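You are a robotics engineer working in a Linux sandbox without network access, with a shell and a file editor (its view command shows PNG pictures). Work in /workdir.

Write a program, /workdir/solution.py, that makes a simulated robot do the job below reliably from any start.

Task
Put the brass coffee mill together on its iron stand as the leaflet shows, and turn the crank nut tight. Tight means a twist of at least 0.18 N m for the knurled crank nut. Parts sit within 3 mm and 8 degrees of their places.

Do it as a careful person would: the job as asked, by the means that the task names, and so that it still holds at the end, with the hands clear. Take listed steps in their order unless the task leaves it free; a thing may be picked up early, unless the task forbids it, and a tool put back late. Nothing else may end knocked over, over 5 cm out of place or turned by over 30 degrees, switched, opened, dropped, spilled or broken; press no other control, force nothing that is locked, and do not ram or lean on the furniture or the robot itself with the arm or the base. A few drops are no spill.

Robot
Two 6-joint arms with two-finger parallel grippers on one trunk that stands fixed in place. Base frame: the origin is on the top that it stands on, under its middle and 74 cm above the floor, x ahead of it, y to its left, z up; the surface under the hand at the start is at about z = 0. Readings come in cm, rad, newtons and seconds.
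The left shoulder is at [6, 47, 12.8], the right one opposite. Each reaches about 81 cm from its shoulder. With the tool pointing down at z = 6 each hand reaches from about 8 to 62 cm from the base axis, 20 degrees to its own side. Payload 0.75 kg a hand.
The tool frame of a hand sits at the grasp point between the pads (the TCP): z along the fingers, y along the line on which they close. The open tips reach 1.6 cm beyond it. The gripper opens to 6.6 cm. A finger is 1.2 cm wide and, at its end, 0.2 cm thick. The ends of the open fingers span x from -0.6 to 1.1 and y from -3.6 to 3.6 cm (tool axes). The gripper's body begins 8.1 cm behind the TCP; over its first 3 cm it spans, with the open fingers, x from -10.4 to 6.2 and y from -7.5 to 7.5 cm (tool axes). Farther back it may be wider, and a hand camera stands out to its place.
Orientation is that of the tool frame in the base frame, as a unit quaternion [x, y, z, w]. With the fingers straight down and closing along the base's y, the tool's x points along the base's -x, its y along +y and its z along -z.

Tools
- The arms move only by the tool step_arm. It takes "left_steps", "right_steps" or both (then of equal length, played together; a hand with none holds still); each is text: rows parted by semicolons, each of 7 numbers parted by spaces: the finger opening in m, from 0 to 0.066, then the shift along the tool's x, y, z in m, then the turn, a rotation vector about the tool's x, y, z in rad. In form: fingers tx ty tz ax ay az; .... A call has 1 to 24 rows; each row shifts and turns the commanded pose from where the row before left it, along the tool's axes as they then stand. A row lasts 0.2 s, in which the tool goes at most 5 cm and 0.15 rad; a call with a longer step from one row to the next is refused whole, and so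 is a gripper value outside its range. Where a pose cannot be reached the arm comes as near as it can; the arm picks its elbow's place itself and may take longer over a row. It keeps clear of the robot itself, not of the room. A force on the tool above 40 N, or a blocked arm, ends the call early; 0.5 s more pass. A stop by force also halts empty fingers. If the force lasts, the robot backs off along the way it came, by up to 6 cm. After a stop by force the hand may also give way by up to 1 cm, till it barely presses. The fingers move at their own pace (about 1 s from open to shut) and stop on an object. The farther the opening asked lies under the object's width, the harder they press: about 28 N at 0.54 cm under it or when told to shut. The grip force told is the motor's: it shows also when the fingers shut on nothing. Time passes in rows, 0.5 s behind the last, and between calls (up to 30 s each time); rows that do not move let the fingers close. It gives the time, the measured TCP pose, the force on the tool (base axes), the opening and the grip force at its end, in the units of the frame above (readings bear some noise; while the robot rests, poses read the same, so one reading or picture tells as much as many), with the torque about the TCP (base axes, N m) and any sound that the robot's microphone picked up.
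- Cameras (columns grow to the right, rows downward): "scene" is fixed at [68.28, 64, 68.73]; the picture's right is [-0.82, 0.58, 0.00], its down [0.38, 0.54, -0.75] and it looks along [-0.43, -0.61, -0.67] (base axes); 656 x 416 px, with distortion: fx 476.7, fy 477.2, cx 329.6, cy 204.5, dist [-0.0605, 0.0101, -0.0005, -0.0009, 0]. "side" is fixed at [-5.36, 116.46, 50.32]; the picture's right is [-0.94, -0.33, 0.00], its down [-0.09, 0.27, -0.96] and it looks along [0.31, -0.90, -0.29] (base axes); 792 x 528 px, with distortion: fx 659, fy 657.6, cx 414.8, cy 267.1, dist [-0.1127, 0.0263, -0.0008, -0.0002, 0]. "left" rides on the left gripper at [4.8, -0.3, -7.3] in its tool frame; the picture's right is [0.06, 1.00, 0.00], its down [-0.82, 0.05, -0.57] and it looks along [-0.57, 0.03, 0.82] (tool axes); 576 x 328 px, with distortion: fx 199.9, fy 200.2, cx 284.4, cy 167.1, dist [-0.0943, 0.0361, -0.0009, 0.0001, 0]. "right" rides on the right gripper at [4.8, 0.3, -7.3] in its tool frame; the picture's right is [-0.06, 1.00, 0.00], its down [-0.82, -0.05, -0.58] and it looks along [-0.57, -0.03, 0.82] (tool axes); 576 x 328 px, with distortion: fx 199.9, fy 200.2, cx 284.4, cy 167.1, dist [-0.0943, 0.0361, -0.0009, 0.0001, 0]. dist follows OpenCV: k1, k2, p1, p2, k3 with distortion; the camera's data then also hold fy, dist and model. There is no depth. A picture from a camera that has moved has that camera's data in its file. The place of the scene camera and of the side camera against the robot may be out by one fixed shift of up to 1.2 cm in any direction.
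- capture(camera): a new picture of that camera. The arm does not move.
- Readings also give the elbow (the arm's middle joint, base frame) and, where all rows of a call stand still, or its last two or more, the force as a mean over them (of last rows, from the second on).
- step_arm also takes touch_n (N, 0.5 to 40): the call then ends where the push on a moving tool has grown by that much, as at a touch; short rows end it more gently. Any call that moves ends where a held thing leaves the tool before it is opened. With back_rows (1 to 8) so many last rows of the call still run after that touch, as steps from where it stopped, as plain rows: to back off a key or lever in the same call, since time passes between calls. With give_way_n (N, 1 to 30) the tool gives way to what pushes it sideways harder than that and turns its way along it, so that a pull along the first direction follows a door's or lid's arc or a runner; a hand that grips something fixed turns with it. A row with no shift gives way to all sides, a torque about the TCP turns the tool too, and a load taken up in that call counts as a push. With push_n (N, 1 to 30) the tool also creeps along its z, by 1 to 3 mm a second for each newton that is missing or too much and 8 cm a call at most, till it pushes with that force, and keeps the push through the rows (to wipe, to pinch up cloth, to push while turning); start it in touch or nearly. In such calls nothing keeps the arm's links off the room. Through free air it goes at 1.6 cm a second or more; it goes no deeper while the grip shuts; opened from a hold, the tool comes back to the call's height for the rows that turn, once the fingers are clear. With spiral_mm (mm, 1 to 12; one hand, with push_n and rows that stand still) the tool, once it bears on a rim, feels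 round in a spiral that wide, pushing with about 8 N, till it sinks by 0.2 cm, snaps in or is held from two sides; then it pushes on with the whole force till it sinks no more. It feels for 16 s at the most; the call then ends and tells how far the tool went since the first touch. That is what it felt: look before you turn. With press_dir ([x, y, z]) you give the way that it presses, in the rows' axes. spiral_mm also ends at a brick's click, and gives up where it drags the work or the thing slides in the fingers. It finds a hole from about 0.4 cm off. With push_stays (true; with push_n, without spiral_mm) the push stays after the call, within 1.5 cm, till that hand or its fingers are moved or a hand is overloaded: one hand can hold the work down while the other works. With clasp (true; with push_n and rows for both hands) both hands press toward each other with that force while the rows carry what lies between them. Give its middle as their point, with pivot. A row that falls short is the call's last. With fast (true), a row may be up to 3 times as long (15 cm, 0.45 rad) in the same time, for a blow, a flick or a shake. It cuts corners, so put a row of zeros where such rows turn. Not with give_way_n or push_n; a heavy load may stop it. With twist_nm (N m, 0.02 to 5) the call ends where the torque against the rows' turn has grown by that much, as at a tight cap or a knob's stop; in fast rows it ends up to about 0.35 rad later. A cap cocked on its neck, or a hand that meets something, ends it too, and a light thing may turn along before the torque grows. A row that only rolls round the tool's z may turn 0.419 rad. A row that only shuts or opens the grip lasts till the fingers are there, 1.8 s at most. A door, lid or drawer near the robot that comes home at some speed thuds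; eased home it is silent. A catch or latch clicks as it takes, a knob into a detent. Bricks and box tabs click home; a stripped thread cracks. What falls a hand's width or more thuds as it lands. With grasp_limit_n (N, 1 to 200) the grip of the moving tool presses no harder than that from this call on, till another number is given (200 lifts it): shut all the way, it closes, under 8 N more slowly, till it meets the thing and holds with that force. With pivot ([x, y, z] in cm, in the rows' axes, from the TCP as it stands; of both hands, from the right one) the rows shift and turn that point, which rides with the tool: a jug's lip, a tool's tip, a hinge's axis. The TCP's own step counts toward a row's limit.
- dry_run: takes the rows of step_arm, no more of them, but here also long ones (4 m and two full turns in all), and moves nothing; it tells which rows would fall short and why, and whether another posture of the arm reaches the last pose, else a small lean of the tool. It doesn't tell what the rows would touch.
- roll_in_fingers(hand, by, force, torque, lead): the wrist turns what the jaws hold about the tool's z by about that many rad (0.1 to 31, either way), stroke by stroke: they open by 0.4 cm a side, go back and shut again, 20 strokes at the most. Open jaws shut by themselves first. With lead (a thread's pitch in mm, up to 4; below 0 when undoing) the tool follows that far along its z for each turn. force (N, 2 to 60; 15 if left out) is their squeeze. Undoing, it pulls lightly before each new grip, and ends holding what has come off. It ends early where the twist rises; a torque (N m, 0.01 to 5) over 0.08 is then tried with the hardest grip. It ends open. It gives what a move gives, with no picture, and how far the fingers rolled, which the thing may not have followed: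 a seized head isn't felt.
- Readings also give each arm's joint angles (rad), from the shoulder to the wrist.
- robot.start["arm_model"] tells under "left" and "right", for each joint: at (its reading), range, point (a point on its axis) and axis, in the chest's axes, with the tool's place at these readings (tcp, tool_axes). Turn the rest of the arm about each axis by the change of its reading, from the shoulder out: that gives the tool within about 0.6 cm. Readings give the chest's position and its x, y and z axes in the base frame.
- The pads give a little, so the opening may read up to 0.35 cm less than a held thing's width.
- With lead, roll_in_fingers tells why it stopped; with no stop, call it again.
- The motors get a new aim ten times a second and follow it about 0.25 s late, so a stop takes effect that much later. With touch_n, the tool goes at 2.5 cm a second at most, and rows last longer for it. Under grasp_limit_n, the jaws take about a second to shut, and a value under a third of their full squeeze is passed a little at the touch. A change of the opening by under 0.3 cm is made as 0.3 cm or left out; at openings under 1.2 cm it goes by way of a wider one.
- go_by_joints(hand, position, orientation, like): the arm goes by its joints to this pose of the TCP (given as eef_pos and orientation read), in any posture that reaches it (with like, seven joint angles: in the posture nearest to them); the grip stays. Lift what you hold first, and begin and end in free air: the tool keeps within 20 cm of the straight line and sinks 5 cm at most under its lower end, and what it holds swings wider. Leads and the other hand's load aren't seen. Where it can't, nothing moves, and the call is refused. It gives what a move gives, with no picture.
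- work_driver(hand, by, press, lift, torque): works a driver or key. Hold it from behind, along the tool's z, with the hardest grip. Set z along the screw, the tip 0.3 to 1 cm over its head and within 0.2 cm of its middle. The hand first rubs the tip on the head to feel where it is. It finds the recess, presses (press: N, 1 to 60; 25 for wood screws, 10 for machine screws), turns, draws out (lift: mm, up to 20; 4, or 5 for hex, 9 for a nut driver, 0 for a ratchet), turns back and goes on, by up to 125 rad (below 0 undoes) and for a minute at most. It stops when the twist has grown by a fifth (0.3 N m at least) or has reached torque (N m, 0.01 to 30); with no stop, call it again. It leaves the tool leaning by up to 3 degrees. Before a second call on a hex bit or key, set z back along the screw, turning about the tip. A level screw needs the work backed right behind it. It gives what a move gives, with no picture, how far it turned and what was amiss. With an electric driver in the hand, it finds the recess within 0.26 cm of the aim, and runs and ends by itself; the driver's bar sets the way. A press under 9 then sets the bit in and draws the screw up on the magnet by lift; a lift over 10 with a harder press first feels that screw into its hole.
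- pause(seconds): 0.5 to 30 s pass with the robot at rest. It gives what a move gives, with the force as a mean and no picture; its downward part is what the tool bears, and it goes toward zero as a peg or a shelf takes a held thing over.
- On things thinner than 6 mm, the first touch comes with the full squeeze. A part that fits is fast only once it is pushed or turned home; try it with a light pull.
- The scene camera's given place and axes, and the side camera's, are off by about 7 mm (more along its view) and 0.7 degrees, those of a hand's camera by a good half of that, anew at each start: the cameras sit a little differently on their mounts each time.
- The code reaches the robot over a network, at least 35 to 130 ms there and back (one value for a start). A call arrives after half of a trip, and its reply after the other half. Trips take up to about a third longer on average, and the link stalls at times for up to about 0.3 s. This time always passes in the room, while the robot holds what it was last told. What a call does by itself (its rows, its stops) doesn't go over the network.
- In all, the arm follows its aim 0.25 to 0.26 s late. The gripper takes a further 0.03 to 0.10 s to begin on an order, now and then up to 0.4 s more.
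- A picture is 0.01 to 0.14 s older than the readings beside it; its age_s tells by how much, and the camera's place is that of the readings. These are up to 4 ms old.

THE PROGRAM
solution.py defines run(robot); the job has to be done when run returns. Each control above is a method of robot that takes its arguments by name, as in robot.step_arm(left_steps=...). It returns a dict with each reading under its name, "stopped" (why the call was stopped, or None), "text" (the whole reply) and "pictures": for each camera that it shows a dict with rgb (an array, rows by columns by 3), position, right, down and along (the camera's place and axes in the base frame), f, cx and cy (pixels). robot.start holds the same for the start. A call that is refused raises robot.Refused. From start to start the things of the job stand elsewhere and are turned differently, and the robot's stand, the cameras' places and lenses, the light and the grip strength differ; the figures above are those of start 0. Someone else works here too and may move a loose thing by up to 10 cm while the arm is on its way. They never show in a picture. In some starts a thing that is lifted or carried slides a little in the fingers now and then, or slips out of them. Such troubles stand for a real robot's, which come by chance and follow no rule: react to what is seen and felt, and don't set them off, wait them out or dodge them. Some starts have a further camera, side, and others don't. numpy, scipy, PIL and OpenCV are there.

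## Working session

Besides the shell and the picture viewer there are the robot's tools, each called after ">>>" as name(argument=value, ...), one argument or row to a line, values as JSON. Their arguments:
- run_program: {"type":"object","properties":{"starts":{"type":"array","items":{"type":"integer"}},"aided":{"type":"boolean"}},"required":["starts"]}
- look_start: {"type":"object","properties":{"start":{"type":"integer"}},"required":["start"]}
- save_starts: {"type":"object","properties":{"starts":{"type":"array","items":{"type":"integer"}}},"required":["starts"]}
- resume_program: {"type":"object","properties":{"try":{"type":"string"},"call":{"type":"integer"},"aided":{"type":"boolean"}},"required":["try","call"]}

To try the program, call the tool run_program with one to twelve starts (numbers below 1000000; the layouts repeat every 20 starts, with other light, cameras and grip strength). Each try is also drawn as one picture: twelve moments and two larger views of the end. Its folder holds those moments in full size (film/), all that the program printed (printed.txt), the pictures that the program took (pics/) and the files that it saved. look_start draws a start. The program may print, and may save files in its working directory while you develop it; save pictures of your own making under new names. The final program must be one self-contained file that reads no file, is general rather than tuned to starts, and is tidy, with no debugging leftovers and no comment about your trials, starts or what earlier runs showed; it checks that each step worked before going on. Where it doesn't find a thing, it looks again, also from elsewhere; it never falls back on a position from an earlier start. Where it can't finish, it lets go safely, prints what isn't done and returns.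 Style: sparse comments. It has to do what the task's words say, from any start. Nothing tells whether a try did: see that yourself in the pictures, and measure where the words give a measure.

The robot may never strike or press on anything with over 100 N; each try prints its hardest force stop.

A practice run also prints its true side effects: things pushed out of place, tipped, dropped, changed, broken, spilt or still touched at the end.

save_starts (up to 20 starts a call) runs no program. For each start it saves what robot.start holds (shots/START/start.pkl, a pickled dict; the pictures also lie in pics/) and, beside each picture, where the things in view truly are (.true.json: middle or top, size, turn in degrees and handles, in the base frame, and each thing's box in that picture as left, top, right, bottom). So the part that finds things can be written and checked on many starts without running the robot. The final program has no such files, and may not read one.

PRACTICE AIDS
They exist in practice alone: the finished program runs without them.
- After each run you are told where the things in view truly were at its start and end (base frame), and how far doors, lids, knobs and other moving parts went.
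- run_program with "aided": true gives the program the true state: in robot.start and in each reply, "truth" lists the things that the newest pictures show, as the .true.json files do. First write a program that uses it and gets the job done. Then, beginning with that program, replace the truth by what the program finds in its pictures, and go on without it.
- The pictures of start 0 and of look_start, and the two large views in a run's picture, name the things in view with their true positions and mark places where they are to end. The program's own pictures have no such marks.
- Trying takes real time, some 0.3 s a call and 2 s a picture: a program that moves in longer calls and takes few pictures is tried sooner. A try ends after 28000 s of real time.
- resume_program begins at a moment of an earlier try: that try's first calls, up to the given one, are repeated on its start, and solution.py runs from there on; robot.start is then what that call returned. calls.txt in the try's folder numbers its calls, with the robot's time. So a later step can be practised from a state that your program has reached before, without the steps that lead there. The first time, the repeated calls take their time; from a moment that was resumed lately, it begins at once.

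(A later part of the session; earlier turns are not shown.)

```bash
cd /workdir && cat src/f_room.py src/k_run.py
```

```text
# ---------------------------------------------------------------- room

MARGIN = 2.5
POLE = Shape(Drum(5, 6), Drum(2.5, 80))
HOLDER = Shape(Drum(1.9, 1.0))


def find_board(views):
    """The board's pose, from its near edge and its ends; behind it stands the leaflet, which is white too."""
    P = table_grid(0.5, BOARD_TOP)
    seen = [steeply_seen(view, P) for view in views]
    white = (sum(whiteness(view, P) * s for view, s in zip(views, seen)) / (sum(seen) + 0.3)).astype(np.float32)
    X, Y = np.meshgrid(np.arange(-22, 22.1, 0.5), np.arange(-38, 38.1, 0.5))
    best = (-np.inf, None)
    for yaw in np.arange(-12, 13) * DEG:
        x, y = X * np.cos(yaw) + Y * np.sin(yaw), Y * np.cos(yaw) - X * np.sin(yaw)
        beyond = outside(-15 - x, np.abs(y) - 30)
        pattern = -beyond * np.exp(-beyond ** 2 / 5) * np.clip(14 - x, 0, 1)
        match = cv2.filter2D(white, -1, pattern.astype(np.float32), borderType=cv2.BORDER_CONSTANT)
        if match.max() > best[0]:
            best = (match.max(), pose(P.reshape(-1, 3)[match.argmax()] * [1, 1, 0], rot_z(yaw)))
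    return best[1]


class Room:
    """What the hands have to keep clear of, and ways around it."""

    def __init__(self, arms):
        self.arms, self.map, self.board, self.holder = arms, Map(arms), None, None
        self.stack = {'stand': np.eye(4)}
        arms[0].other, arms[1].other = arms[1], arms[0]

    @property
    def stand(self):
        return pose(self.map.spots['stand'].T[:3, 3])

    @property
    def nearer(self):
        """The arm whose shoulder is nearer to the stand."""
        return min(self.arms, key=lambda arm: norm(arm.shoulder - self.stand[:3, 3]))

    @property
    def loose(self):
        """The stand, and the parts that are neither on it nor in a hand."""
        return ['stand'] + [name for name in SHAPES if name not in [*self.stack, *(arm.part for arm in self.arms)]]

    def things(self):
        things = {name: spot.T for name, spot in self.map.spots.items()}
        if 'stand' in things:
            things.update({name: self.stand @ T for name, T in self.stack.items()})
        return things

    def above_floor(self, P):
        x, y, z = apply(inv(self.board), P).T
        return np.minimum(z, outside(np.abs(x) - 15, np.abs(y) - 30, z - BOARD_TOP))

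    def surfaced(self, T, eye):
        """A pose that was seen too deep in the board or the table, drawn back towards the camera."""
        sunk = max(0, -self.above_floor(T[None, :3, 3])[0] - 0.05)
        ray = eye - T[:3, 3]
        return pose(ray * sunk / ray[2]) @ T

    def distance(self, P, without=()):
        """How far points are from the leaflet, the camera pole, the spindle's holder and the parts."""
        x, y, z = apply(inv(self.board), P).T
        d = np.minimum(outside(0.891 * (16 - x) + 0.454 * z, np.abs(y) - 25, z - 26.5), POLE.distance(np.eye(4), P))
        if self.holder is not None and 'spindle' not in without:
            d = np.minimum(d, HOLDER.distance(self.holder, P))
        for name, T in self.things().items():
            low = P[:, 2] < T[2, 3] + SIZE[name][1] + 6
            if name not in without and low.any():
                d[low] = np.minimum(d[low], BULK[name].distance(T, P[low]))
        return d

    def from_arm(self, arm, q, P):
        T, joints, _ = arm.true_chain(q)
        d = np.min([np.linalg.norm(P - c, axis=1) for c in np.linspace(joints[2], joints[3], 7)], 0) - 4.5
        near = np.linalg.norm(P - apply(T, (0, 0, -10)), axis=1) < 21
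        if near.any():
            d[near] = np.minimum(d[near], arm.shape.distance(T, P[near]))
            if arm.part:
                d[near] = np.minimum(d[near], BULK[arm.part].distance(T @ arm.hold, P[near]))
        return d

    def clearance(self, arm, path):
        """The room that an arm has at each posture of a path."""
        P, other = np.vstack([arm.skin(q) for q in path]), arm.other
        d = np.min([self.distance(P), self.above_floor(P), self.from_arm(other, other.q, P) - 1], 0)
        return d.reshape(len(path), -1).min(1)

    def route(self, arm, goal):
        """The shortest of a number of ways to a posture, each by two points in the air, that keeps clear."""
        def travel(a, b):
            return np.linalg.norm(arm.skin(a)[::20] - arm.skin(b)[::20], axis=1).max()

        def between(a, b):
            return list(np.linspace(a, b, int(travel(a, b) / 2.4) + 2)[1:])

        def crowding(path):
            return 6 * (np.maximum(MARGIN - self.clearance(arm, path), 0) ** 2).sum()

        def ways_out(q):
            T, inward = arm.true_chain(q)[0], -level(q[0])
            yield 0.0, [q]
            for lift, pull in itertools.product((4, 9, 15, 22), (0, 12)):
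                shares = np.linspace(0, 1, int(np.hypot(lift, pull) / 2.2) + 2)[1:]
                path = [q] + [arm.nearest(pose(s * lift * UP + s * s * pull * inward) @ T) for s in shares]
                yield np.hypot(lift, pull) + crowding(path[1:]), path

        ways = [(a + b + travel(out[-1], back[-1]), out, back)
                for (a, out), (b, back) in itertools.product(ways_out(arm.q), ways_out(goal))]
        best = (np.inf, None)
        for cost, out, back in sorted(ways, key=lambda way: way[0]):
            if cost < best[0]:
                middle = between(out[-1], back[-1])
                best = min(best, (cost + crowding(middle), out[1:] + middle + back[-2::-1]), key=lambda way: way[0])
        room = self.clearance(arm, [arm.q] + best[1])
        if room.min() < min(room[0], room[-1], 0.8) - 0.4:
            return None
        return best[1]

    def go(self, arm, T, make_way=True):
        """Takes a hand to a pose, or as near as it reaches; the other hand makes way if it has to."""
        goal = arm.nearest(T) if strain(arm.joints(T)) == np.inf else arm.joints(T)
        path = self.route(arm, goal)
        if path is None and make_way:
            self.park(arm.other, False)
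            path = self.route(arm, goal)
        if path is None:
            raise Trouble('there is no free way for the %s hand' % arm.side)
        if not arm.follow(path):
            raise Trouble('the %s hand was stopped on its way' % arm.side)

    def park(self, arm, make_way=True):
        self.go(arm, arm.at_side(20, 36, 26, 0), make_way)


# ---------------------------------------------------------------- the job

class Job:
    def __init__(self, robot):
        self.robot = robot
        self.room = Room([Arm(robot, 'left'), Arm(robot, 'right')])
        self.scout = Scout(self.room)
        self.builder = Builder(self.scout)
        self.tightener, self.askew = None, None

    @property
    def missing(self):
        return [name for name in STEPS if name not in self.room.stack]

    @property
    def undone(self):
        steps = ['put on the ' + name for name in self.missing]
        if not (self.tightener and self.tightener.tight):
            return steps + ['tighten the nut']
        return ['check the mill'] if self.askew is None else ['seat the ' + name for name in self.askew]

    def advance(self):
        if self.missing:
            self.tightener = None
            self.builder.add(self.missing[0])
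            return
        self.tightener = self.tightener or Tightener(self.scout)
        if not self.tightener.tight:
            self.tightener.screw_down()
        else:
            self.askew = self.tightener.straighten()

    def recover(self, trouble):
        """Frees the empty hands, and marks a part that has gone from its place as one to look for."""
        for arm in self.room.arms:
            if not arm.part:
                arm.back_off()
        if isinstance(trouble, Lost) and not (self.tightener and self.tightener.tight):
            if trouble.name != 'stand':
                self.room.stack.pop(trouble.name, None)
            self.room.map.vacate(trouble.name)
            self.scout.lost[trouble.name] = trouble.place

    def run(self):
        self.scout.survey()
        setbacks, trouble = collections.Counter(), None
        while self.askew is None:
            try:
                if trouble:
                    self.recover(trouble)
                checkpoint(self, self.undone[0].split()[-1 if self.missing else 0])  # DEV
                self.advance()
                trouble = None
            except Trouble as error:
                trouble = error
                print('Setback:', trouble)
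                note('setback')  # DEV
                setbacks[self.undone[0]] += 1
                if setbacks[self.undone[0]] > 5:
                    raise
        checkpoint(self, 'end')  # DEV

    def withdraw(self):
        """Sets down what is still held and takes both hands clear."""
        for arm in sorted(self.room.arms, key=lambda arm: not arm.part):
            try:
                if arm.part:
                    self.builder.set_down(arm)
                else:
                    arm.back_off()
                self.room.park(arm)
            except (Trouble, self.robot.Refused) as trouble:
                print('The %s hand could not go back: %s' % (arm.side, trouble))


def run(robot):
    job = Job(robot)
    try:
        job.run()
    except (Trouble, robot.Refused) as trouble:
        print('Giving up:', trouble)
    job.withdraw()
    print('Not done: ' + ', '.join(job.undone) if job.undone else 'The mill is put together and its nut is tight.')
```

```bash
cd /workdir && cat src/d_arm.py src/e_map.py
```

```text
# ---------------------------------------------------------------- arm

UPPER, FORE, HAND, KINK = 30.594, 30.0, 19.97, 0.1974
Q_LOW = np.array([-2.9, -1.6, 0.5, -2.0, 0.3, -2.9])
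Q_HIGH = np.array([2.9, 1.17, 2.75, 2.0, 2.12, 2.9])
SLACK = np.array([5, 9, 7, 1.5, 1, 2.5]) * 1e-3  # how far friction lets each joint trail
# Doubt about the joints' zeros, their sag under gravity and the turn of the camera on its mount.
FLAW_SD = np.array([0.02, 0.02, 0.025, 0.05, 0.04, 0.05, 0.02, 0.02, 0.015, 0.008, 0.008, 0.008])


def chain(shoulder, q):
    """The tool's pose, and a point and the direction of each joint's axis."""
    A = rot_z(q[0])
    F = A @ rot_y(q[1] + q[2])
    G = F @ rot_z(q[3])
    R = G @ rot_y(q[4]) @ rot_z(q[5])
    elbow = shoulder + A @ rot_y(q[1] + KINK)[:, 2] * UPPER
    wrist = elbow + F[:, 2] * FORE
    return (pose(wrist + R[:, 2] * HAND, R), np.array([shoulder, shoulder, elbow, wrist, wrist, wrist]),
            np.array([UP, A[:, 1], A[:, 1], F[:, 2], G[:, 1], R[:, 2]]))


def solve(shoulder, T):
    """Joint angles for a tool pose, elbow up; the arm is stretched out where the pose is too far."""
    w = T[:3, 3] - T[:3, 2] * HAND - shoulder
    d = np.clip(norm(w), 2.0, UPPER + FORE)
    turn, slope = np.arctan2(w[1], w[0]), np.arctan2(np.hypot(w[0], w[1]), w[2])
    a = slope - np.arccos(min(1, (UPPER ** 2 + d * d - FORE ** 2) / (2 * UPPER * d)))
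    b = slope + np.arccos(min(1, (FORE ** 2 + d * d - UPPER ** 2) / (2 * FORE * d)))
    M = (rot_z(turn) @ rot_y(b)).T @ T[:3, :3]
    return np.array([turn, a - KINK, b - a + KINK, np.arctan2(M[1, 2], M[0, 2]),
                     np.arccos(np.clip(M[2, 2], -1, 1)), np.arctan2(M[2, 1], -M[2, 0])])


def flaw_basis(q):
    """How the joints' true angles depend on the arm's flaws."""
    B = np.eye(6, 9)
    B[1, 6] = (UPPER * np.sin(q[1] + KINK) + FORE * np.sin(q[1] + q[2])) / 50
    B[2, 7] = np.sin(q[1] + q[2])
    B[4, 8] = np.sin(q[1] + q[2] + q[4])
    return B


def strain(q):
    """How awkward a posture is; infinite beyond the joints' ranges."""
    if ((q < Q_LOW) | (q > Q_HIGH)).any():
        return np.inf
    return (10 * max(0, 0.8 - q[2]) + 6 * max(0, 0.55 - q[4]) + 6 * max(0, q[4] - 1.95) + 6 * max(0, q[2] - 2.5)
            + 0.6 * q[3] ** 2 + 0.3 * q[5] ** 2)


class Arm:
    def __init__(self, robot, side):
        self.robot, self.side, self.other = robot, side, None
        self.part, self.hold, self.grip_width = None, None, 0.0
        start = robot.start
        self.shoulder = np.array(start['arm_model'][side]['point'][1]) + start['chest position']
        self.flaws = np.zeros(12)
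        self.read(start)
        self.aim, self.lag, self.way = self.q.copy(), np.zeros(6), np.zeros(6)
        self.opening = min(self.width, 6.6)
        self.view = View(start['pictures'][side])
        self.mount = self.given_mount = inv(self.reading) @ self.view.T

    def read(self, reply):
        self.reply = reply
        R = Rotation.from_quat(reply[self.side + '_orientation']).as_matrix()
        self.reading = pose(reply[self.side + '_eef_pos'], R)
        self.q = solve(self.shoulder, self.reading)
        self.width = reply[self.side + '_width']

    def true_chain(self, q):
        return chain(self.shoulder, q + flaw_basis(q) @ self.flaws[:9])

    @property
    def tool(self):
        return self.true_chain(self.q)[0]

    def camera(self, q):
        """The camera's pose, turned on its mount about the grasp point, where the fingers fix it."""
        return self.true_chain(q)[0] @ pose(R=rot(self.flaws[9:])) @ self.mount

    def jacobian(self, q, point):
        _, points, axes = self.true_chain(q)
        return np.vstack([np.cross(axes, point - points).T, axes.T])

    def joints(self, T):
        true = solve(self.shoulder, T)
        q = true - flaw_basis(true) @ self.flaws[:9]
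        return true - flaw_basis(q) @ self.flaws[:9]

    def nearest(self, T):
        """Joint angles for this pose, drawn in towards the shoulder as far as the reach demands."""
        inward = -level(self.azimuth(T[:3, 3]))
        for k in range(40):
            q = self.joints(pose(inward * k * 0.5) @ T)
            if q[2] > 0.65:
                break
        return np.clip(q, Q_LOW + 0.02, Q_HIGH - 0.02)

    def azimuth(self, point):
        return float(np.arctan2(point[1] - self.shoulder[1], point[0] - self.shoulder[0]))

    def over(self, point, lean, turn=0.0):
        return pose(point, attitude(self.azimuth(point) + turn * DEG, lean * DEG))

    def at_side(self, x, y, z, lean):
        return self.over(np.array([x, y * np.sign(self.shoulder[1]), z]), lean)

    @property
    def shape(self):
        return gripper(round(self.width if self.part else self.opening, 1))

    def skin(self, q):
        """Points on the hand, on what it holds and under the forearm."""
        T, joints, _ = self.true_chain(q)
        held = [apply(T @ self.hold, BULK[self.part].skin)] if self.part else []
        return np.vstack([apply(T, self.shape.skin), np.linspace(joints[2], joints[3], 8) - 4 * UP, *held])

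    def play(self, aims, **options):
        """Sends the arm through these joint aims, one row each; says whether it ran through."""
        rows = []
        for aim in aims:
            a, b = (chain(self.shoulder, q)[0] for q in (self.aim, aim))
            step = inv(a) @ b
            turn = rotvec(step[:3, :3])
            n = int(max(norm(step[:3, 3]) / 4.8, norm(turn) / 0.145) / (3 if options.get('fast') else 1)) + 1
            for i in range(n):
                rows.append(np.r_[self.opening / 100, rot(-turn * i / n) @ step[:3, 3] / n / 100, turn / n])
            self.aim = np.array(aim)
        for k in range(0, len(rows), 24):
            text = '; '.join(' '.join('%.7f' % v for v in row) for row in rows[k:k + 24])
            before = self.tool
            self.read(self.robot.step_arm(**{self.side + '_steps': text}, **options))
            self.other.read(self.reply)
            self.other.lag = self.other.aim - self.other.q
            if self.reply['stopped']:
                self.resync()
                self.other.resync()
            if self.part and self.width < self.grip_width - 0.7:
                name, self.part = self.part, None
                raise Lost(name, (before[:3, 3] + self.tool[:3, 3]) / 2)
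            if self.reply['stopped']:
                return False
        return True

    def resync(self):
        self.aim, self.lag, self.way = self.q.copy(), np.zeros(6), np.zeros(6)

    def follow(self, path, **options):
        """Moves through these joint angles, leading each joint by as much as it trails."""
        aims, last = [], self.q
        for q in path:
            way = np.where(np.abs(q - last) > 6e-4, np.sign(q - last), self.way)
            self.lag = self.lag + (way - self.way) * SLACK
            self.way, last = way, q
            aims.append(q + self.lag)
        if not self.play(aims, **options):
            return False
        if np.abs(self.aim - self.q - self.lag).max() > 0.07:
            self.play([self.q + self.lag])
            self.resync()
            return False
        self.lag = self.aim - self.q
        if np.abs(self.lag).max() > 0.1:
            self.resync()
        return True

    def ease(self, lag):
        """Takes the strain off an arm that is held up; lag is how it trailed when it was free."""
        self.lag = lag
        self.follow([self.q])

    def line(self, T, step=2.0):
        """Joint angles along the straight way to T."""
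        now = self.tool
        d = np.r_[T[:3, 3] - now[:3, 3], rotvec(T[:3, :3] @ now[:3, :3].T)]
        n = int(max(norm(d[:3]) / step, norm(d[3:]) / (0.04 * step))) + 1
        return [self.joints(nudged(now, d * (i + 1) / n)) for i in range(n)]

    def wrist_step(self, q, point, shift):
        """The change of the light wrist joints that shifts a point of the tool sideways."""
        J = self.jacobian(q, apply(self.true_chain(q)[0], point))[[0, 1, 5], 3:]
        return np.r_[0, 0, 0, np.linalg.solve(J.T @ J + 1e-3 * np.eye(3), J.T @ np.r_[shift[:2], 0])]

    def settle(self, T, point, within, height, askew=1.5 * DEG):
        """Brings a point of the tool to where it lies in the pose T. Joints stick and slip, so it gets less strict."""
        lag = self.lag
        for slack in np.linspace(1, 2.5, 12):
            if np.abs(self.lag - lag)[:5].max() > 0.05:
                return self.ease(lag)
            now = self.tool
            miss = apply(T, point) - apply(now, point)
            skew = norm(rotvec(T[:3, :3] @ now[:3, :3].T))
            if abs(miss[2]) > height * slack or norm(miss[:2]) > 0.4 or skew > askew * slack:
                self.follow(self.line(T, min(1.5, 0.1 + norm(miss) / 2.5 + 5 * skew)))
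            elif norm(miss[:2]) > within * slack:
                self.follow([self.q + self.wrist_step(self.q, point, 0.9 * miss)])
            else:
                break

    def lower(self, point, depth, mouth=None):
        """Takes a point of the tool down, this deep or until it is held up; returns how deep it got.

        It passes the mouth of an opening by the shoulder alone, since every joint that moves adds scatter."""
        top, gone, owed, lag = apply(self.tool, point), 0.0, -0.6, self.lag
        line = top if mouth is None else mouth
        while gone < depth - 0.08 and owed < 0.7:
            here = apply(self.tool, point)
            step = np.clip(depth - gone, 0.15, 1.4 if 1.0 < gone < depth - 1.6 else 0.35)
            if mouth is not None and here[2] > mouth[2] - 0.25:
                arc = self.jacobian(self.q, here)[:3, 1]
                if here[2] > mouth[2] + 0.15:
                    shift = mouth + arc * (here[2] - mouth[2]) / arc[2] - here
                    self.settle(pose(shift) @ self.tool, point, 0.04, 0.5)
                q = self.q + [0, -step / arc[2], 0, 0, 0, 0]
            else:
                q = self.joints(raised(self.tool, -step))
                q = q + self.wrist_step(q, point, 0.8 * (line - here))
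            before = top[2] - apply(self.tool, point)[2]
            free = self.follow([(self.q + q) / 2, q])
            gone = top[2] - apply(self.tool, point)[2]
            if not free:
                return gone
            owed += step - (gone - before)
            if gone - before > 0.7 * step:
                owed, lag = 0.0, self.lag
        if owed > 0.3:
            self.ease(lag)
        return gone

    def push(self, force):
        """Presses straight down for a moment and comes up again."""
        clear = self.tool[2, 3] + 0.5
        before = self.tool  # DEV
        self.play([self.aim] * 10, push_n=force, press_dir=(self.reading[:3, :3].T @ -UP).tolist())
        for rise in (force / 7 + 1, 2, 2, 0):
            note('push', (self.tool - before)[:3, 3], self.reply[self.side + '_contact_force'])  # DEV
            self.resync()
            if rise and self.tool[2, 3] < clear:
                self.play([self.nearest(raised(self.tool, rise * share)) for share in (0.33, 0.67, 1)])

    @property
    def twist(self):
        """The torque that the last joint puts into a clockwise turn, its own friction included."""
        return -float(np.dot(self.reply[self.side + '_wrist_torque'], self.reading[:3, 2]))

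    def jaws(self, opening, **options):
        self.opening = float(np.clip(opening, 0, 6.6))
        return self.play([self.aim], **options)

    def let_go(self, opening):
        self.part = None
        self.jaws(opening)
        self.follow([self.nearest(backed(self.tool, d)) for d in (1, 2, 3, 4)])

    def back_off(self):
        if self.opening < 6.6:
            self.let_go(self.opening if self.opening or self.width < 0.5 else self.width + 1.6)

    def look(self):
        view = View(self.robot.capture(camera=self.side)['pictures'][self.side])
        q = solve(self.shoulder, view.T @ inv(self.given_mount))
        self.q, self.lag = q, self.lag + self.q - q
        view.arm, view.q, view.T = self, q.copy(), self.camera(q)
        view.mask_fingers(self.tool, self.width)
        self.view = view
        return view

    def find_mount(self, views):
        for view in views:
            view.T = self.mount
        self.mount = pose(-find_fingers(views, self.width)) @ self.mount


# ---------------------------------------------------------------- map

def footprint(name, T):
    """Discs (x, y, radius) that cover a part as seen from above."""
    if name == 'crank':
        return np.c_[apply(T, np.outer(np.linspace(0, 7.27, 6), (1, 0, 0)))[:, :2], np.full(6, 1.0)]
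    radius, height = SIZE[name]
    return np.array([[*apply(T, (0, 0, min(height, 5) / 2))[:2], radius]])


def gap(a, b):
    return float((np.linalg.norm(a[:, None, :2] - b[:, :2], axis=2) - a[:, 2:] - b[:, 2]).min())


class Spot:
    """Where a part rests, with the sightings that say so."""

    def __init__(self, name, T, sightings=(), support=1.0):
        self.name, self.T, self.sightings, self.support = name, T, sightings, support

    @property
    def floor(self):
        known = [s.floors[0] for s in self.sightings if s.floors[0] == s.floors[1]]
        return known[0] if known and np.ptp(known) == 0 and 3 * len(known) >= len(self.sightings) else None


class Map:
    """Tells which part lies where, and learns the flaws of both arms from the same sightings."""

    def __init__(self, arms):
        self.arms, self.sightings, self.spots, self.past = arms, [], {}, []

    def candidates(self, name, doubt):
        """The likeliest spots of a part: where sightings at a possible height agree between pictures."""
        sightings = [s for s in self.sightings if s.name == name]
        if not sightings:
            return []
        T = np.array([s.T for s in sightings])
        z, (low, high) = T[:, 2, 3], np.array([s.floors for s in sightings]).T
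        worth = np.array([s.likeness for s in sightings]) / FULL_LIKENESS[name]
        worth *= np.exp(-0.5 * ((z - np.clip(z, low, high)) / doubt) ** 2)
        ends = np.hstack([T[:, :3, 3], 3 * T[:, :3, 0] * (name == 'crank')])
        near = np.linalg.norm(ends[:, None] - ends, axis=2) < 1 + 2 * doubt
        spots = []
        for i in np.flatnonzero(worth > 0.4):
            best = {sightings[j].picture: j for j in np.argsort(worth) if near[i, j] and worth[j] > 0.3}
            chosen = sorted(best.values(), key=lambda j: -worth[j])
            support = worth[chosen] @ (0.5 ** np.arange(1, len(chosen) + 1))
            good = [sightings[j] for j in chosen if worth[j] > 0.6 * worth[chosen[0]]]
            spots.append(Spot(name, good[0].T, good, support))
        spots.sort(key=lambda spot: -spot.support)
        kept = []
        for spot in spots:
            if all(norm(spot.T[:3, 3] - other.T[:3, 3]) > 2.5 for other in kept):
                kept.append(spot)
        return kept[:4]

    def identify(self, names, doubt=0.4):
        """Chooses a spot for as many of these parts as it can, no two in one place."""
        choices = [[]]
        for name in names:
            options = [(spot, footprint(name, spot.T)) for spot in self.candidates(name, doubt)]
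            choices += [chosen + [option] for chosen in choices for option in options
                        if all(gap(option[1], taken) > -1 for _, taken in chosen)]
            choices = sorted(choices, key=lambda chosen: -sum(spot.support for spot, _ in chosen))[:60]
        self.spots = {name: spot for name, spot in self.spots.items() if name not in names}
        self.spots.update({spot.name: spot for spot, _ in choices[0]})
        self.adjust()

    def support(self, name):
        return self.spots[name].support if name in self.spots else 0.0

    def vacate(self, name):
        """Forgets that anything lies at a part's spot, keeping what it taught about the arms."""
        if name in self.spots:
            spot = self.spots.pop(name)
            self.past.append(spot)
            area = footprint(name, spot.T)
            self.sightings = [s for s in self.sightings if gap(footprint(s.name, s.T), area) > -1]

    def adjust(self):
        spots = [spot for spot in [*self.spots.values(), *self.past] if spot.support > 0.5 and spot.sightings]
        size = 24 + 6 * len(spots)
        for _ in range(3):
            H, g = np.eye(size) * 1e-3, np.zeros(size)
            H[:24, :24] += np.diag(np.tile(FLAW_SD, 2) ** -2)
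            g[:24] -= np.concatenate([arm.flaws / FLAW_SD ** 2 for arm in self.arms])
            for k, spot in enumerate(spots):
                own = 24 + 6 * k + np.arange(6)
                H[own[3:], own[3:]] += 10
                for s in spot.sightings:
                    T, tool = s.T, s.arm.true_chain(s.q)[0]
                    miss = np.r_[spot.T[:3, 3] - T[:3, 3], np.cross(T[:3, 2], spot.T[:3, 2])]
                    unturned = np.eye(6)
                    unturned[3:, 3:] -= np.outer(T[:3, 2], T[:3, 2])
                    mount = np.vstack([np.cross(tool[:3, :3].T, T[:3, 3] - tool[:3, 3]).T, tool[:3, :3]])
                    J = unturned @ np.hstack([s.arm.jacobian(s.q, T[:3, 3]) @ flaw_basis(s.q), mount, -np.eye(6)])
                    index = np.r_[12 * self.arms.index(s.arm) + np.arange(12), own]
                    W = s.info / (1 + miss @ s.info @ miss / 12)
                    H[np.ix_(index, index)] += J.T @ W @ J
                    g[index] += J.T @ W @ miss
                if spot.floor is not None:
                    weight = np.array([0.03, 0.002, 0.002]) ** -2
                    H[own[2:5], own[2:5]] += weight
                    g[own[2:5]] += weight * np.r_[spot.floor - spot.T[2, 3], np.cross(spot.T[:3, 2], UP)[:2]]
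            d = np.linalg.solve(H, g)
            for i, arm in enumerate(self.arms):
                arm.flaws = arm.flaws + d[12 * i:12 * i + 12]
            for k, spot in enumerate(spots):
                spot.T = nudged(spot.T, d[24 + 6 * k:][:6])
```

View /workdir/runs/032_start10/film.png

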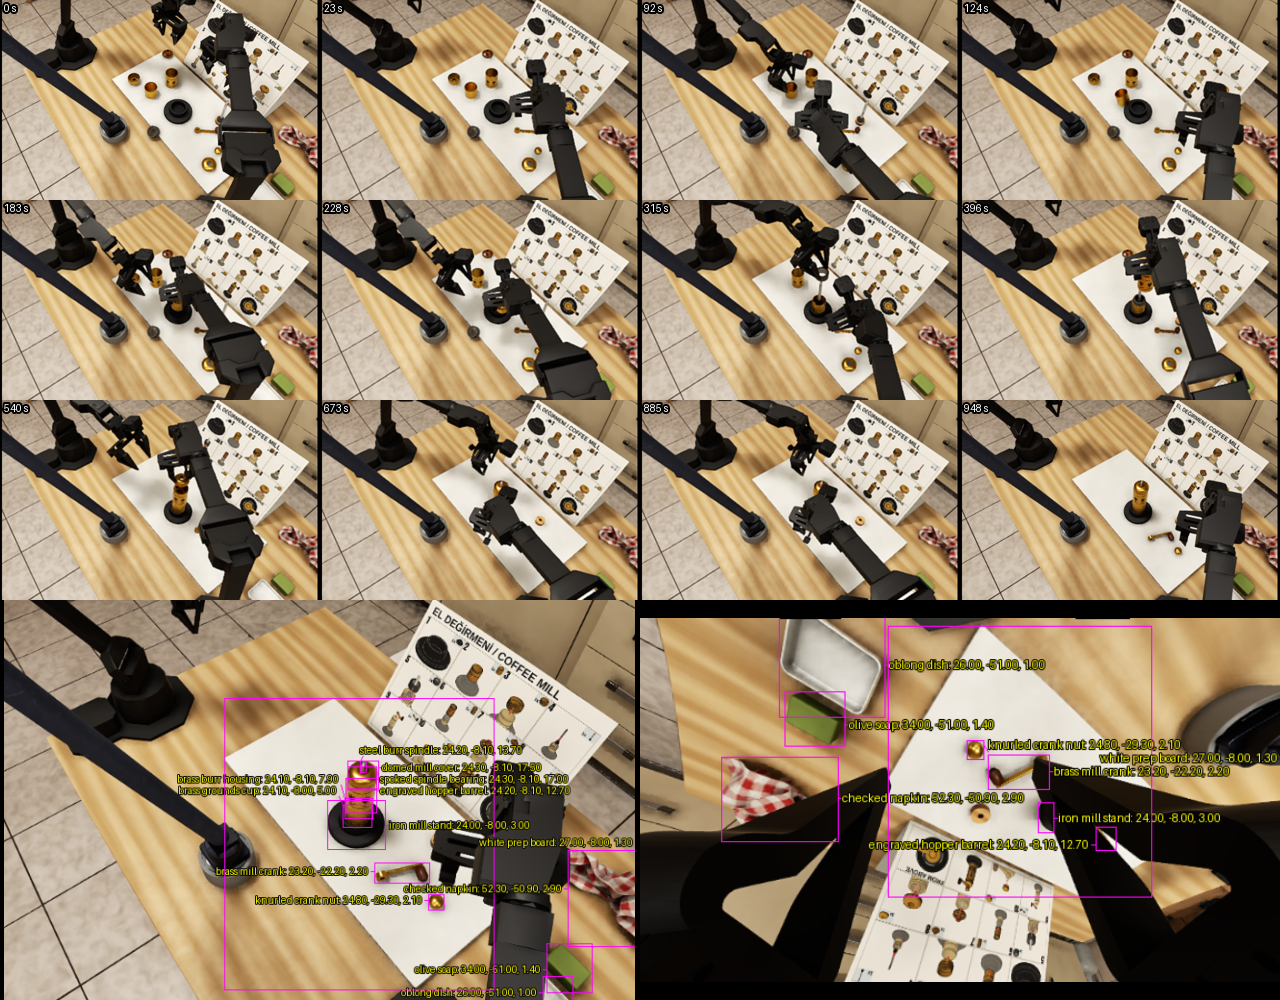

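```bash
cd /workdir && grep -n -B8 -A3 "left the tool" runs/032_start10/printed.txt | cut -c1-220 | head -60; for s in 1 2 4 5 7 8 9 10; do echo "== $s"; grep -E "held|Setback|STOPPED.*(left the|force|block)|TEXT" runs/032_start$s/printed.txt | cut -c1-170; done
```

```text
4-[30] map nut 0.48 e0.5
5-[32] map nut 0.61 e0.2
6-[32] CHECKPOINT cup t 80 cpu 69
7-[32] grip cup left lean 20 cost 0.0 [-1.24  0.21  1.95  0.12  0.7  -0.33]
8-[35] sight cup [ 0.9   0.18 -0.08] tilt 2 score 0.56 like 0.16
9-[37] sight cup [-0.06 -0.17  0.08] tilt 2 score 0.62 like 0.22
10-[40] grasp miss [-0.06 -0.04 -0.06]
11-[43] held cup 4.93 [ 0.01 -0.01 -0.06] tilt 2 score 0.62 | true [20.8, 5.4, 7.2] t0 y-75
12:[44]   STOPPED stopped in row 5 (left hand): the held thing left the tool
13-Setback: the cup is not where it was
14-[44] setback
15-[46] CHECKPOINT cup t 103 cpu 70
--
124-[505] gauge cover bearing [ 0.09 -0.06 -0.04] t1.1 true [ 0.02 -0.02  0.05] t0/0 [[70, 57, 74], [50, 38, 50]] 
125-[505] CHECKPOINT crank t 564 cpu 114
126-[511] square 25 [31 34 37 40 42 42 40 37 32 29 26 24 23 23 24 26 27 29] | true [24.2, -8.1, 13.7] t1 y-68
127-[511] grip crank right lean 15 cost 0.9 [ 0.83  0.13  2.13  0.36  0.88 -1.65]
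128-[513] sight crank [ 0.07 -0.02  0.24] tilt 1 score 0.77 like 0.00
129-[515] sight crank [ 0.11 -0.07  0.12] tilt 0 score 0.80 like 0.00
130-[516] grasp miss [ 0.03 -0.02  0.11]
131-[519] held crank 2.01 [-0.05 -0.03  0.12] tilt 1 score 0.77 | true [27.0, -21.2, 6.6] t0 y-43
132:[520]   STOPPED stopped in row 4 (right hand): the held thing left the tool
133-Setback: the crank is not where it was
134-[520] setback
135-[522] CHECKPOINT crank t 585 cpu 116
== 1
[34] held cup 4.88 [ 0.08  0.05 -0.01] tilt 1 score 0.73 | true [25.5, 13.4, 7.3] t0 y101
[77] held housing 4.88 [-0.03  0.1   0.01] tilt 1 score 0.68 | true [29.0, 25.1, 6.3] t0 y-90
[145] held spindle 0.89 [-0.17 -0.07  0.08] tilt 2 score 0.66 | true [43.8, -11.2, 11.7] t1 y-90
[192] held ring 4.18 [-0.06 -0.15  0.01] tilt 20 score 0.69 | true [20.1, 6.1, 5.0] t20 y-133
Setback: the barrel is not where it was
[282] held barrel 5.0 [-0.08 -0.14  0.02] tilt 1 score 0.74 | true [39.5, 13.9, 8.1] t1 y79
[409] held bearing 1.7 [-0.02  0.15  0.03] tilt 0 score 0.56 | true [47.2, 31.2, 6.4] t1 y-105
[498] held cover 5.0 [-0.02  0.18  0.  ] tilt 1 score 0.70 | true [36.8, -20.1, 5.3] t1 y121
[566] held crank 2.04 [-0.09 -0.03  0.11] tilt 1 score 0.72 | true [48.1, -21.1, 6.6] t0 y64
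[567]   STOPPED stopped in row 5 (right hand): the held thing left the tool
Setback: the crank is not where it was
[582] held crank 2.04 [-0.07 -0.08  0.12] tilt 1 score 0.77 | true [46.8, -19.9, 6.5] t0 y69
[633] held nut 2.33 [ 0.09 -0.03  0.04] tilt 1 score 0.65 | true [44.2, 11.9, 5.5] t1 y-170
[634]   STOPPED stopped in row 4 (left hand): the held thing left the tool
Setback: the nut is not where it was
[650] held nut 2.33 [ 0.04 -0.06  0.03] tilt 1 score 0.67 | true [45.3, 10.3, 5.6] t0 y-174
== 2
[34] held cup 4.98 [ 0.07 -0.07 -0.03] tilt 2 score 0.68 | true [34.3, 7.1, 6.4] t1 y-51
[77] held housing 5.04 [ 0.05 -0.06 -0.07] tilt 1 score 0.71 | true [28.7, 15.0, 6.1] t1 y-91
[125] held spindle 0.9 [ 0.    0.01 -0.1 ] tilt 1 score 0.67 | true [44.0, -21.1, 12.0] t0 y-91
[183] held ring 4.2 [-0.28 -0.12  0.06] tilt 30 score 0.74 | true [20.9, -1.1, 5.5] t29 y147
[252] held barrel 4.89 [ 0.05  0.04 -0.06] tilt 2 score 0.71 | true [46.6, 0.3, 7.4] t1 y-47
[323] held bearing 1.68 [-0.06  0.04 -0.06] tilt 26 score 0.65 | true [40.8, 23.2, 6.1] t26 y6
[405] held cover 4.98 [ 0.02 -0.13 -0.01] tilt 1 score 0.72 | true [29.3, -31.1, 5.9] t1 y-90
[523] held crank 2.04 [-0.04 -0.06  0.05] tilt 2 score 0.68 | true [42.2, -28.5, 6.5] t0 y66
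[575] held nut 2.43 [-0.08  0.03  0.08] tilt 4 score 0.69 | true [47.3, -6.2, 5.2] t4 y-177
Setback: there is no free way for the right hand
Setback: there is no free way for the right hand
Setback: there is no free way for the right hand
Setback: there is no free way for the right hand
Setback: there is no free way for the right hand
Setback: there is no free way for the right hand
== 4
[50] held cup 4.9 [-0.24  0.07  0.02] tilt 0 score 0.71 | true [22.9, 16.1, 7.6] t1 y72
[97] held housing 5.02 [-0.14 -0.02  0.03] tilt 0 score 0.76 | true [18.7, 25.0, 6.3] t0 y-91
[145] held spindle 0.91 [-0.05  0.05  0.16] tilt 2 score 0.61 | true [33.9, -11.1, 11.2] t1 y-90
Setback: the ring is not where it was
[198] held ring 4.29 [-0.11  0.06  0.04] tilt 2 score 0.77 | true [16.5, -17.3, 5.0] t2 y-92
[299] held barrel 4.98 [-0.11 -0.11 -0.  ] tilt 1 score 0.66 | true [35.7, 11.3, 8.2] t1 y-15
[375] held bearing 1.71 [-0.02  0.04 -0.01] tilt 8 score 0.59 | true [33.5, 34.4, 5.6] t8 y-91
[434] held cover 4.98 [-0.07 -0.1  -0.06] tilt 1 score 0.61 | true [41.4, -25.1, 5.7] t0 y116
[497] held crank 2.01 [-0.01  0.05 -0.02] tilt 2 score 0.72 | true [36.8, -2.4, 6.2] t1 y28
Setback: the crank does not go on
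[768]   STOPPED stopped in row 4 (right hand): the held thing left the tool
Setback: the nut is not where it was
[798] held nut 2.43 [-0.03  0.06 -0.1 ] tilt 1 score 0.57 | true [28.4, -12.9, 5.8] t0 y61
Setback: the nut cannot be lined up
Setback: the nut has to be taken with another grip
[836] held nut 2.43 [-0.09  0.21 -0.  ] tilt 1 score 0.59 | true [33.2, 0.4, 5.3] t1 y76
== 5
[35] held cup 5.01 [-0.04 -0.02 -0.02] tilt 0 score 0.67 | true [25.2, 13.4, 7.3] t0 y-176
[88] held housing 5.01 [ 0.08  0.03 -0.06] tilt 5 score 0.68 | true [14.6, 15.6, 4.2] t5 y-85
[124] held spindle 0.89 [-0.02  0.06  0.06] tilt 1 score 0.74 | true [39.1, -16.1, 12.1] t0 y-87
[160] held ring 4.28 [ 0.06 -0.   -0.1 ] tilt 1 score 0.75 | true [17.6, 1.3, 5.8] t1 y51
Setback: the barrel is not where it was
[231] held barrel 5.04 [ 0.03 -0.02 -0.  ] tilt 1 score 0.72 | true [38.8, -10.6, 8.1] t1 y12
[330] held bearing 1.7 [-0.    0.11  0.01] tilt 0 score 0.58 | true [42.5, 25.0, 6.4] t0 y-69
[389] held cover 4.84 [ 0.02  0.05 -0.02] tilt 0 score 0.65 | true [42.8, -32.5, 5.9] t0 y57
[465] held crank 2.03 [-0.02  0.01  0.1 ] tilt 1 score 0.72 | true [35.9, -23.6, 6.7] t0 y38
[503] held nut 2.31 [-0.15  0.05 -0.03] tilt 1 score 0.60 | true [43.5, 4.5, 5.2] t1 y-11
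Setback: the fingers have missed the nut
== 7
[33] held cup 5.02 [ 0.02 -0.04 -0.01] tilt 1 score 0.70 | true [34.6, 22.2, 7.3] t1 y-80
Setback: the housing is not where it was
[102] held housing 5.05 [-0.01 -0.06  0.05] tilt 3 score 0.58 | true [29.8, 8.6, 5.9] t1 y-91
[144] held spindle 0.92 [ 0.04  0.04 -0.04] tilt 0 score 0.73 | true [43.9, -21.0, 12.2] t0 y-90
[192] held ring 4.19 [-0.06 -0.02 -0.05] tilt 0 score 0.80 | true [24.3, -13.2, 6.3] t0 y-8
[290] held barrel 4.98 [-0.02  0.01 -0.02] tilt 1 score 0.76 | true [41.7, 11.1, 7.1] t1 y176
[367] held bearing 1.72 [-0.03 -0.1   0.  ] tilt 0 score 0.69 | true [44.2, 20.3, 6.3] t0 y-72
[442] held cover 4.92 [ 0.06 -0.04 -0.09] tilt 1 score 0.77 | true [32.9, -24.2, 6.0] t0 y-83
[506] held crank 2.05 [ 0.05 -0.08  0.02] tilt 2 score 0.80 | true [43.7, -11.3, 6.7] t1 y90
[551] held nut 2.31 [ 0.04 -0.59 -0.11] tilt 2 score 0.62 | true [37.7, 1.3, 5.2] t1 y-96
[552]   STOPPED stopped in row 10 (left hand): the held thing left the tool
[552]   TEXT ['heard: thud']
Setback: the nut is not where it was
Setback: there is no free way for the right hand
Setback: there is no free way for the right hand
Setback: there is no free way for the right hand
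Setback: there is no free way for the right hand
Setback: there is no free way for the right hand
== 8
Setback: the cup is not where it was
[43] held cup 4.9 [ 0.05  0.02 -0.04] tilt 1 score 0.66 | true [38.9, 3.0, 6.8] t1 y-76
[83] held housing 4.91 [-0.19  0.09  0.05] tilt 1 score 0.72 | true [25.9, 10.5, 5.3] t1 y93
[139] held spindle 0.92 [ 0.01 -0.05  0.02] tilt 1 score 0.72 | true [43.8, -21.0, 12.1] t0 y-90
[186] held ring 4.33 [-0.05  0.01  0.07] tilt 1 score 0.68 | true [23.1, -12.5, 5.4] t0 y-61
[300] held barrel 5.02 [0.   0.05 0.03] tilt 2 score 0.68 | true [44.5, 8.8, 7.3] t1 y85
[365] held bearing 1.61 [ 0.13  0.05 -0.05] tilt 32 score 0.61 | true [38.9, 23.0, 6.2] t32 y133
[444] held cover 4.85 [-0.06  0.04 -0.01] tilt 1 score 0.76 | true [28.8, -30.8, 6.0] t0 y-90
[506] held crank 2.04 [ 0.   -0.06  0.04] tilt 1 score 0.71 | true [46.4, -30.5, 6.5] t0 y20
[559] held nut 2.45 [-0.05  0.09  0.01] tilt 2 score 0.67 | true [45.0, -11.3, 5.3] t1 y-16
Setback: there is no free way for the right hand
Setback: there is no free way for the right hand
Setback: there is no free way for the right hand
Setback: there is no free way for the right hand
Setback: there is no free way for the right hand
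[822]   STOPPED stopped in row 1 (right hand): the held thing left the tool
== 9
[43] held cup 4.95 [ 0.08 -0.06 -0.09] tilt 1 score 0.64 | true [26.4, 11.5, 6.9] t1 y-73
[93] held housing 5.07 [ 0.06 -0.04  0.04] tilt 1 score 0.67 | true [28.8, 19.9, 6.3] t0 y-90
[148] held spindle 0.9 [-0.01 -0.01 -0.04] tilt 0 score 0.68 | true [43.9, -16.0, 12.0] t0 y-90
[208] held ring 4.21 [ 0.05 -0.22 -0.03] tilt 1 score 0.70 | true [22.9, -2.4, 5.7] t0 y35
[346] held barrel 5.03 [ 0.04 -0.02  0.04] tilt 1 score 0.70 | true [41.3, 12.6, 8.1] t1 y-172
[421] held bearing 1.6 [ 0.07 -0.08 -0.07] tilt 1 score 0.62 | true [41.5, 29.8, 5.1] t0 y-55
Setback: the cover is not where it was
[534] held cover 4.84 [-0.01 -0.35 -0.09] tilt 1 score 0.71 | true [27.5, -17.4, 5.8] t0 y-136
[643] held crank 2.03 [ 0.03  0.03 -0.1 ] tilt 1 score 0.70 | true [45.5, -23.2, 6.7] t0 y1
[721] held nut 2.5 [ 0.07  0.03 -0.02] tilt 2 score 0.70 | true [42.6, 2.5, 5.5] t1 y157
== 10
[43] held cup 4.93 [ 0.01 -0.01 -0.06] tilt 2 score 0.62 | true [20.8, 5.4, 7.2] t0 y-75
[44]   STOPPED stopped in row 5 (left hand): the held thing left the tool
Setback: the cup is not where it was
[73] held cup 4.99 [0.02 0.05 0.03] tilt 20 score 0.74 | true [22.1, -0.8, 7.5] t20 y-70
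[124] held housing 4.9 [ 0.03 -0.13 -0.06] tilt 1 score 0.70 | true [19.3, 14.7, 5.0] t1 y-90
[157] held spindle 0.9 [-0.15  0.07  0.1 ] tilt 2 score 0.73 | true [33.8, -21.3, 12.2] t1 y-83
[224] held ring 4.28 [-0.12  0.09 -0.01] tilt 30 score 0.65 | true [11.3, -9.7, 5.2] t32 y102
Setback: the barrel is not where it was
[302] held barrel 4.99 [-0.15 -0.02  0.01] tilt 1 score 0.76 | true [26.4, 8.1, 7.5] t1 y142
[388] held bearing 1.67 [-0.08 -0.01  0.01] tilt 1 score 0.53 | true [39.7, 18.9, 6.4] t0 y-36
[455] held cover 4.84 [ 0.09 -0.17 -0.07] tilt 1 score 0.77 | true [19.1, -31.5, 6.1] t0 y-91
[519] held crank 2.01 [-0.05 -0.03  0.12] tilt 1 score 0.77 | true [27.0, -21.2, 6.6] t0 y-43
[520]   STOPPED stopped in row 4 (right hand): the held thing left the tool
Setback: the crank is not where it was
Setback: the crank is nowhere to be seen
Setback: the crank is nowhere to be seen
Setback: the crank is nowhere to be seen
Setback: the crank is nowhere to be seen
Setback: the crank is nowhere to be seen
```

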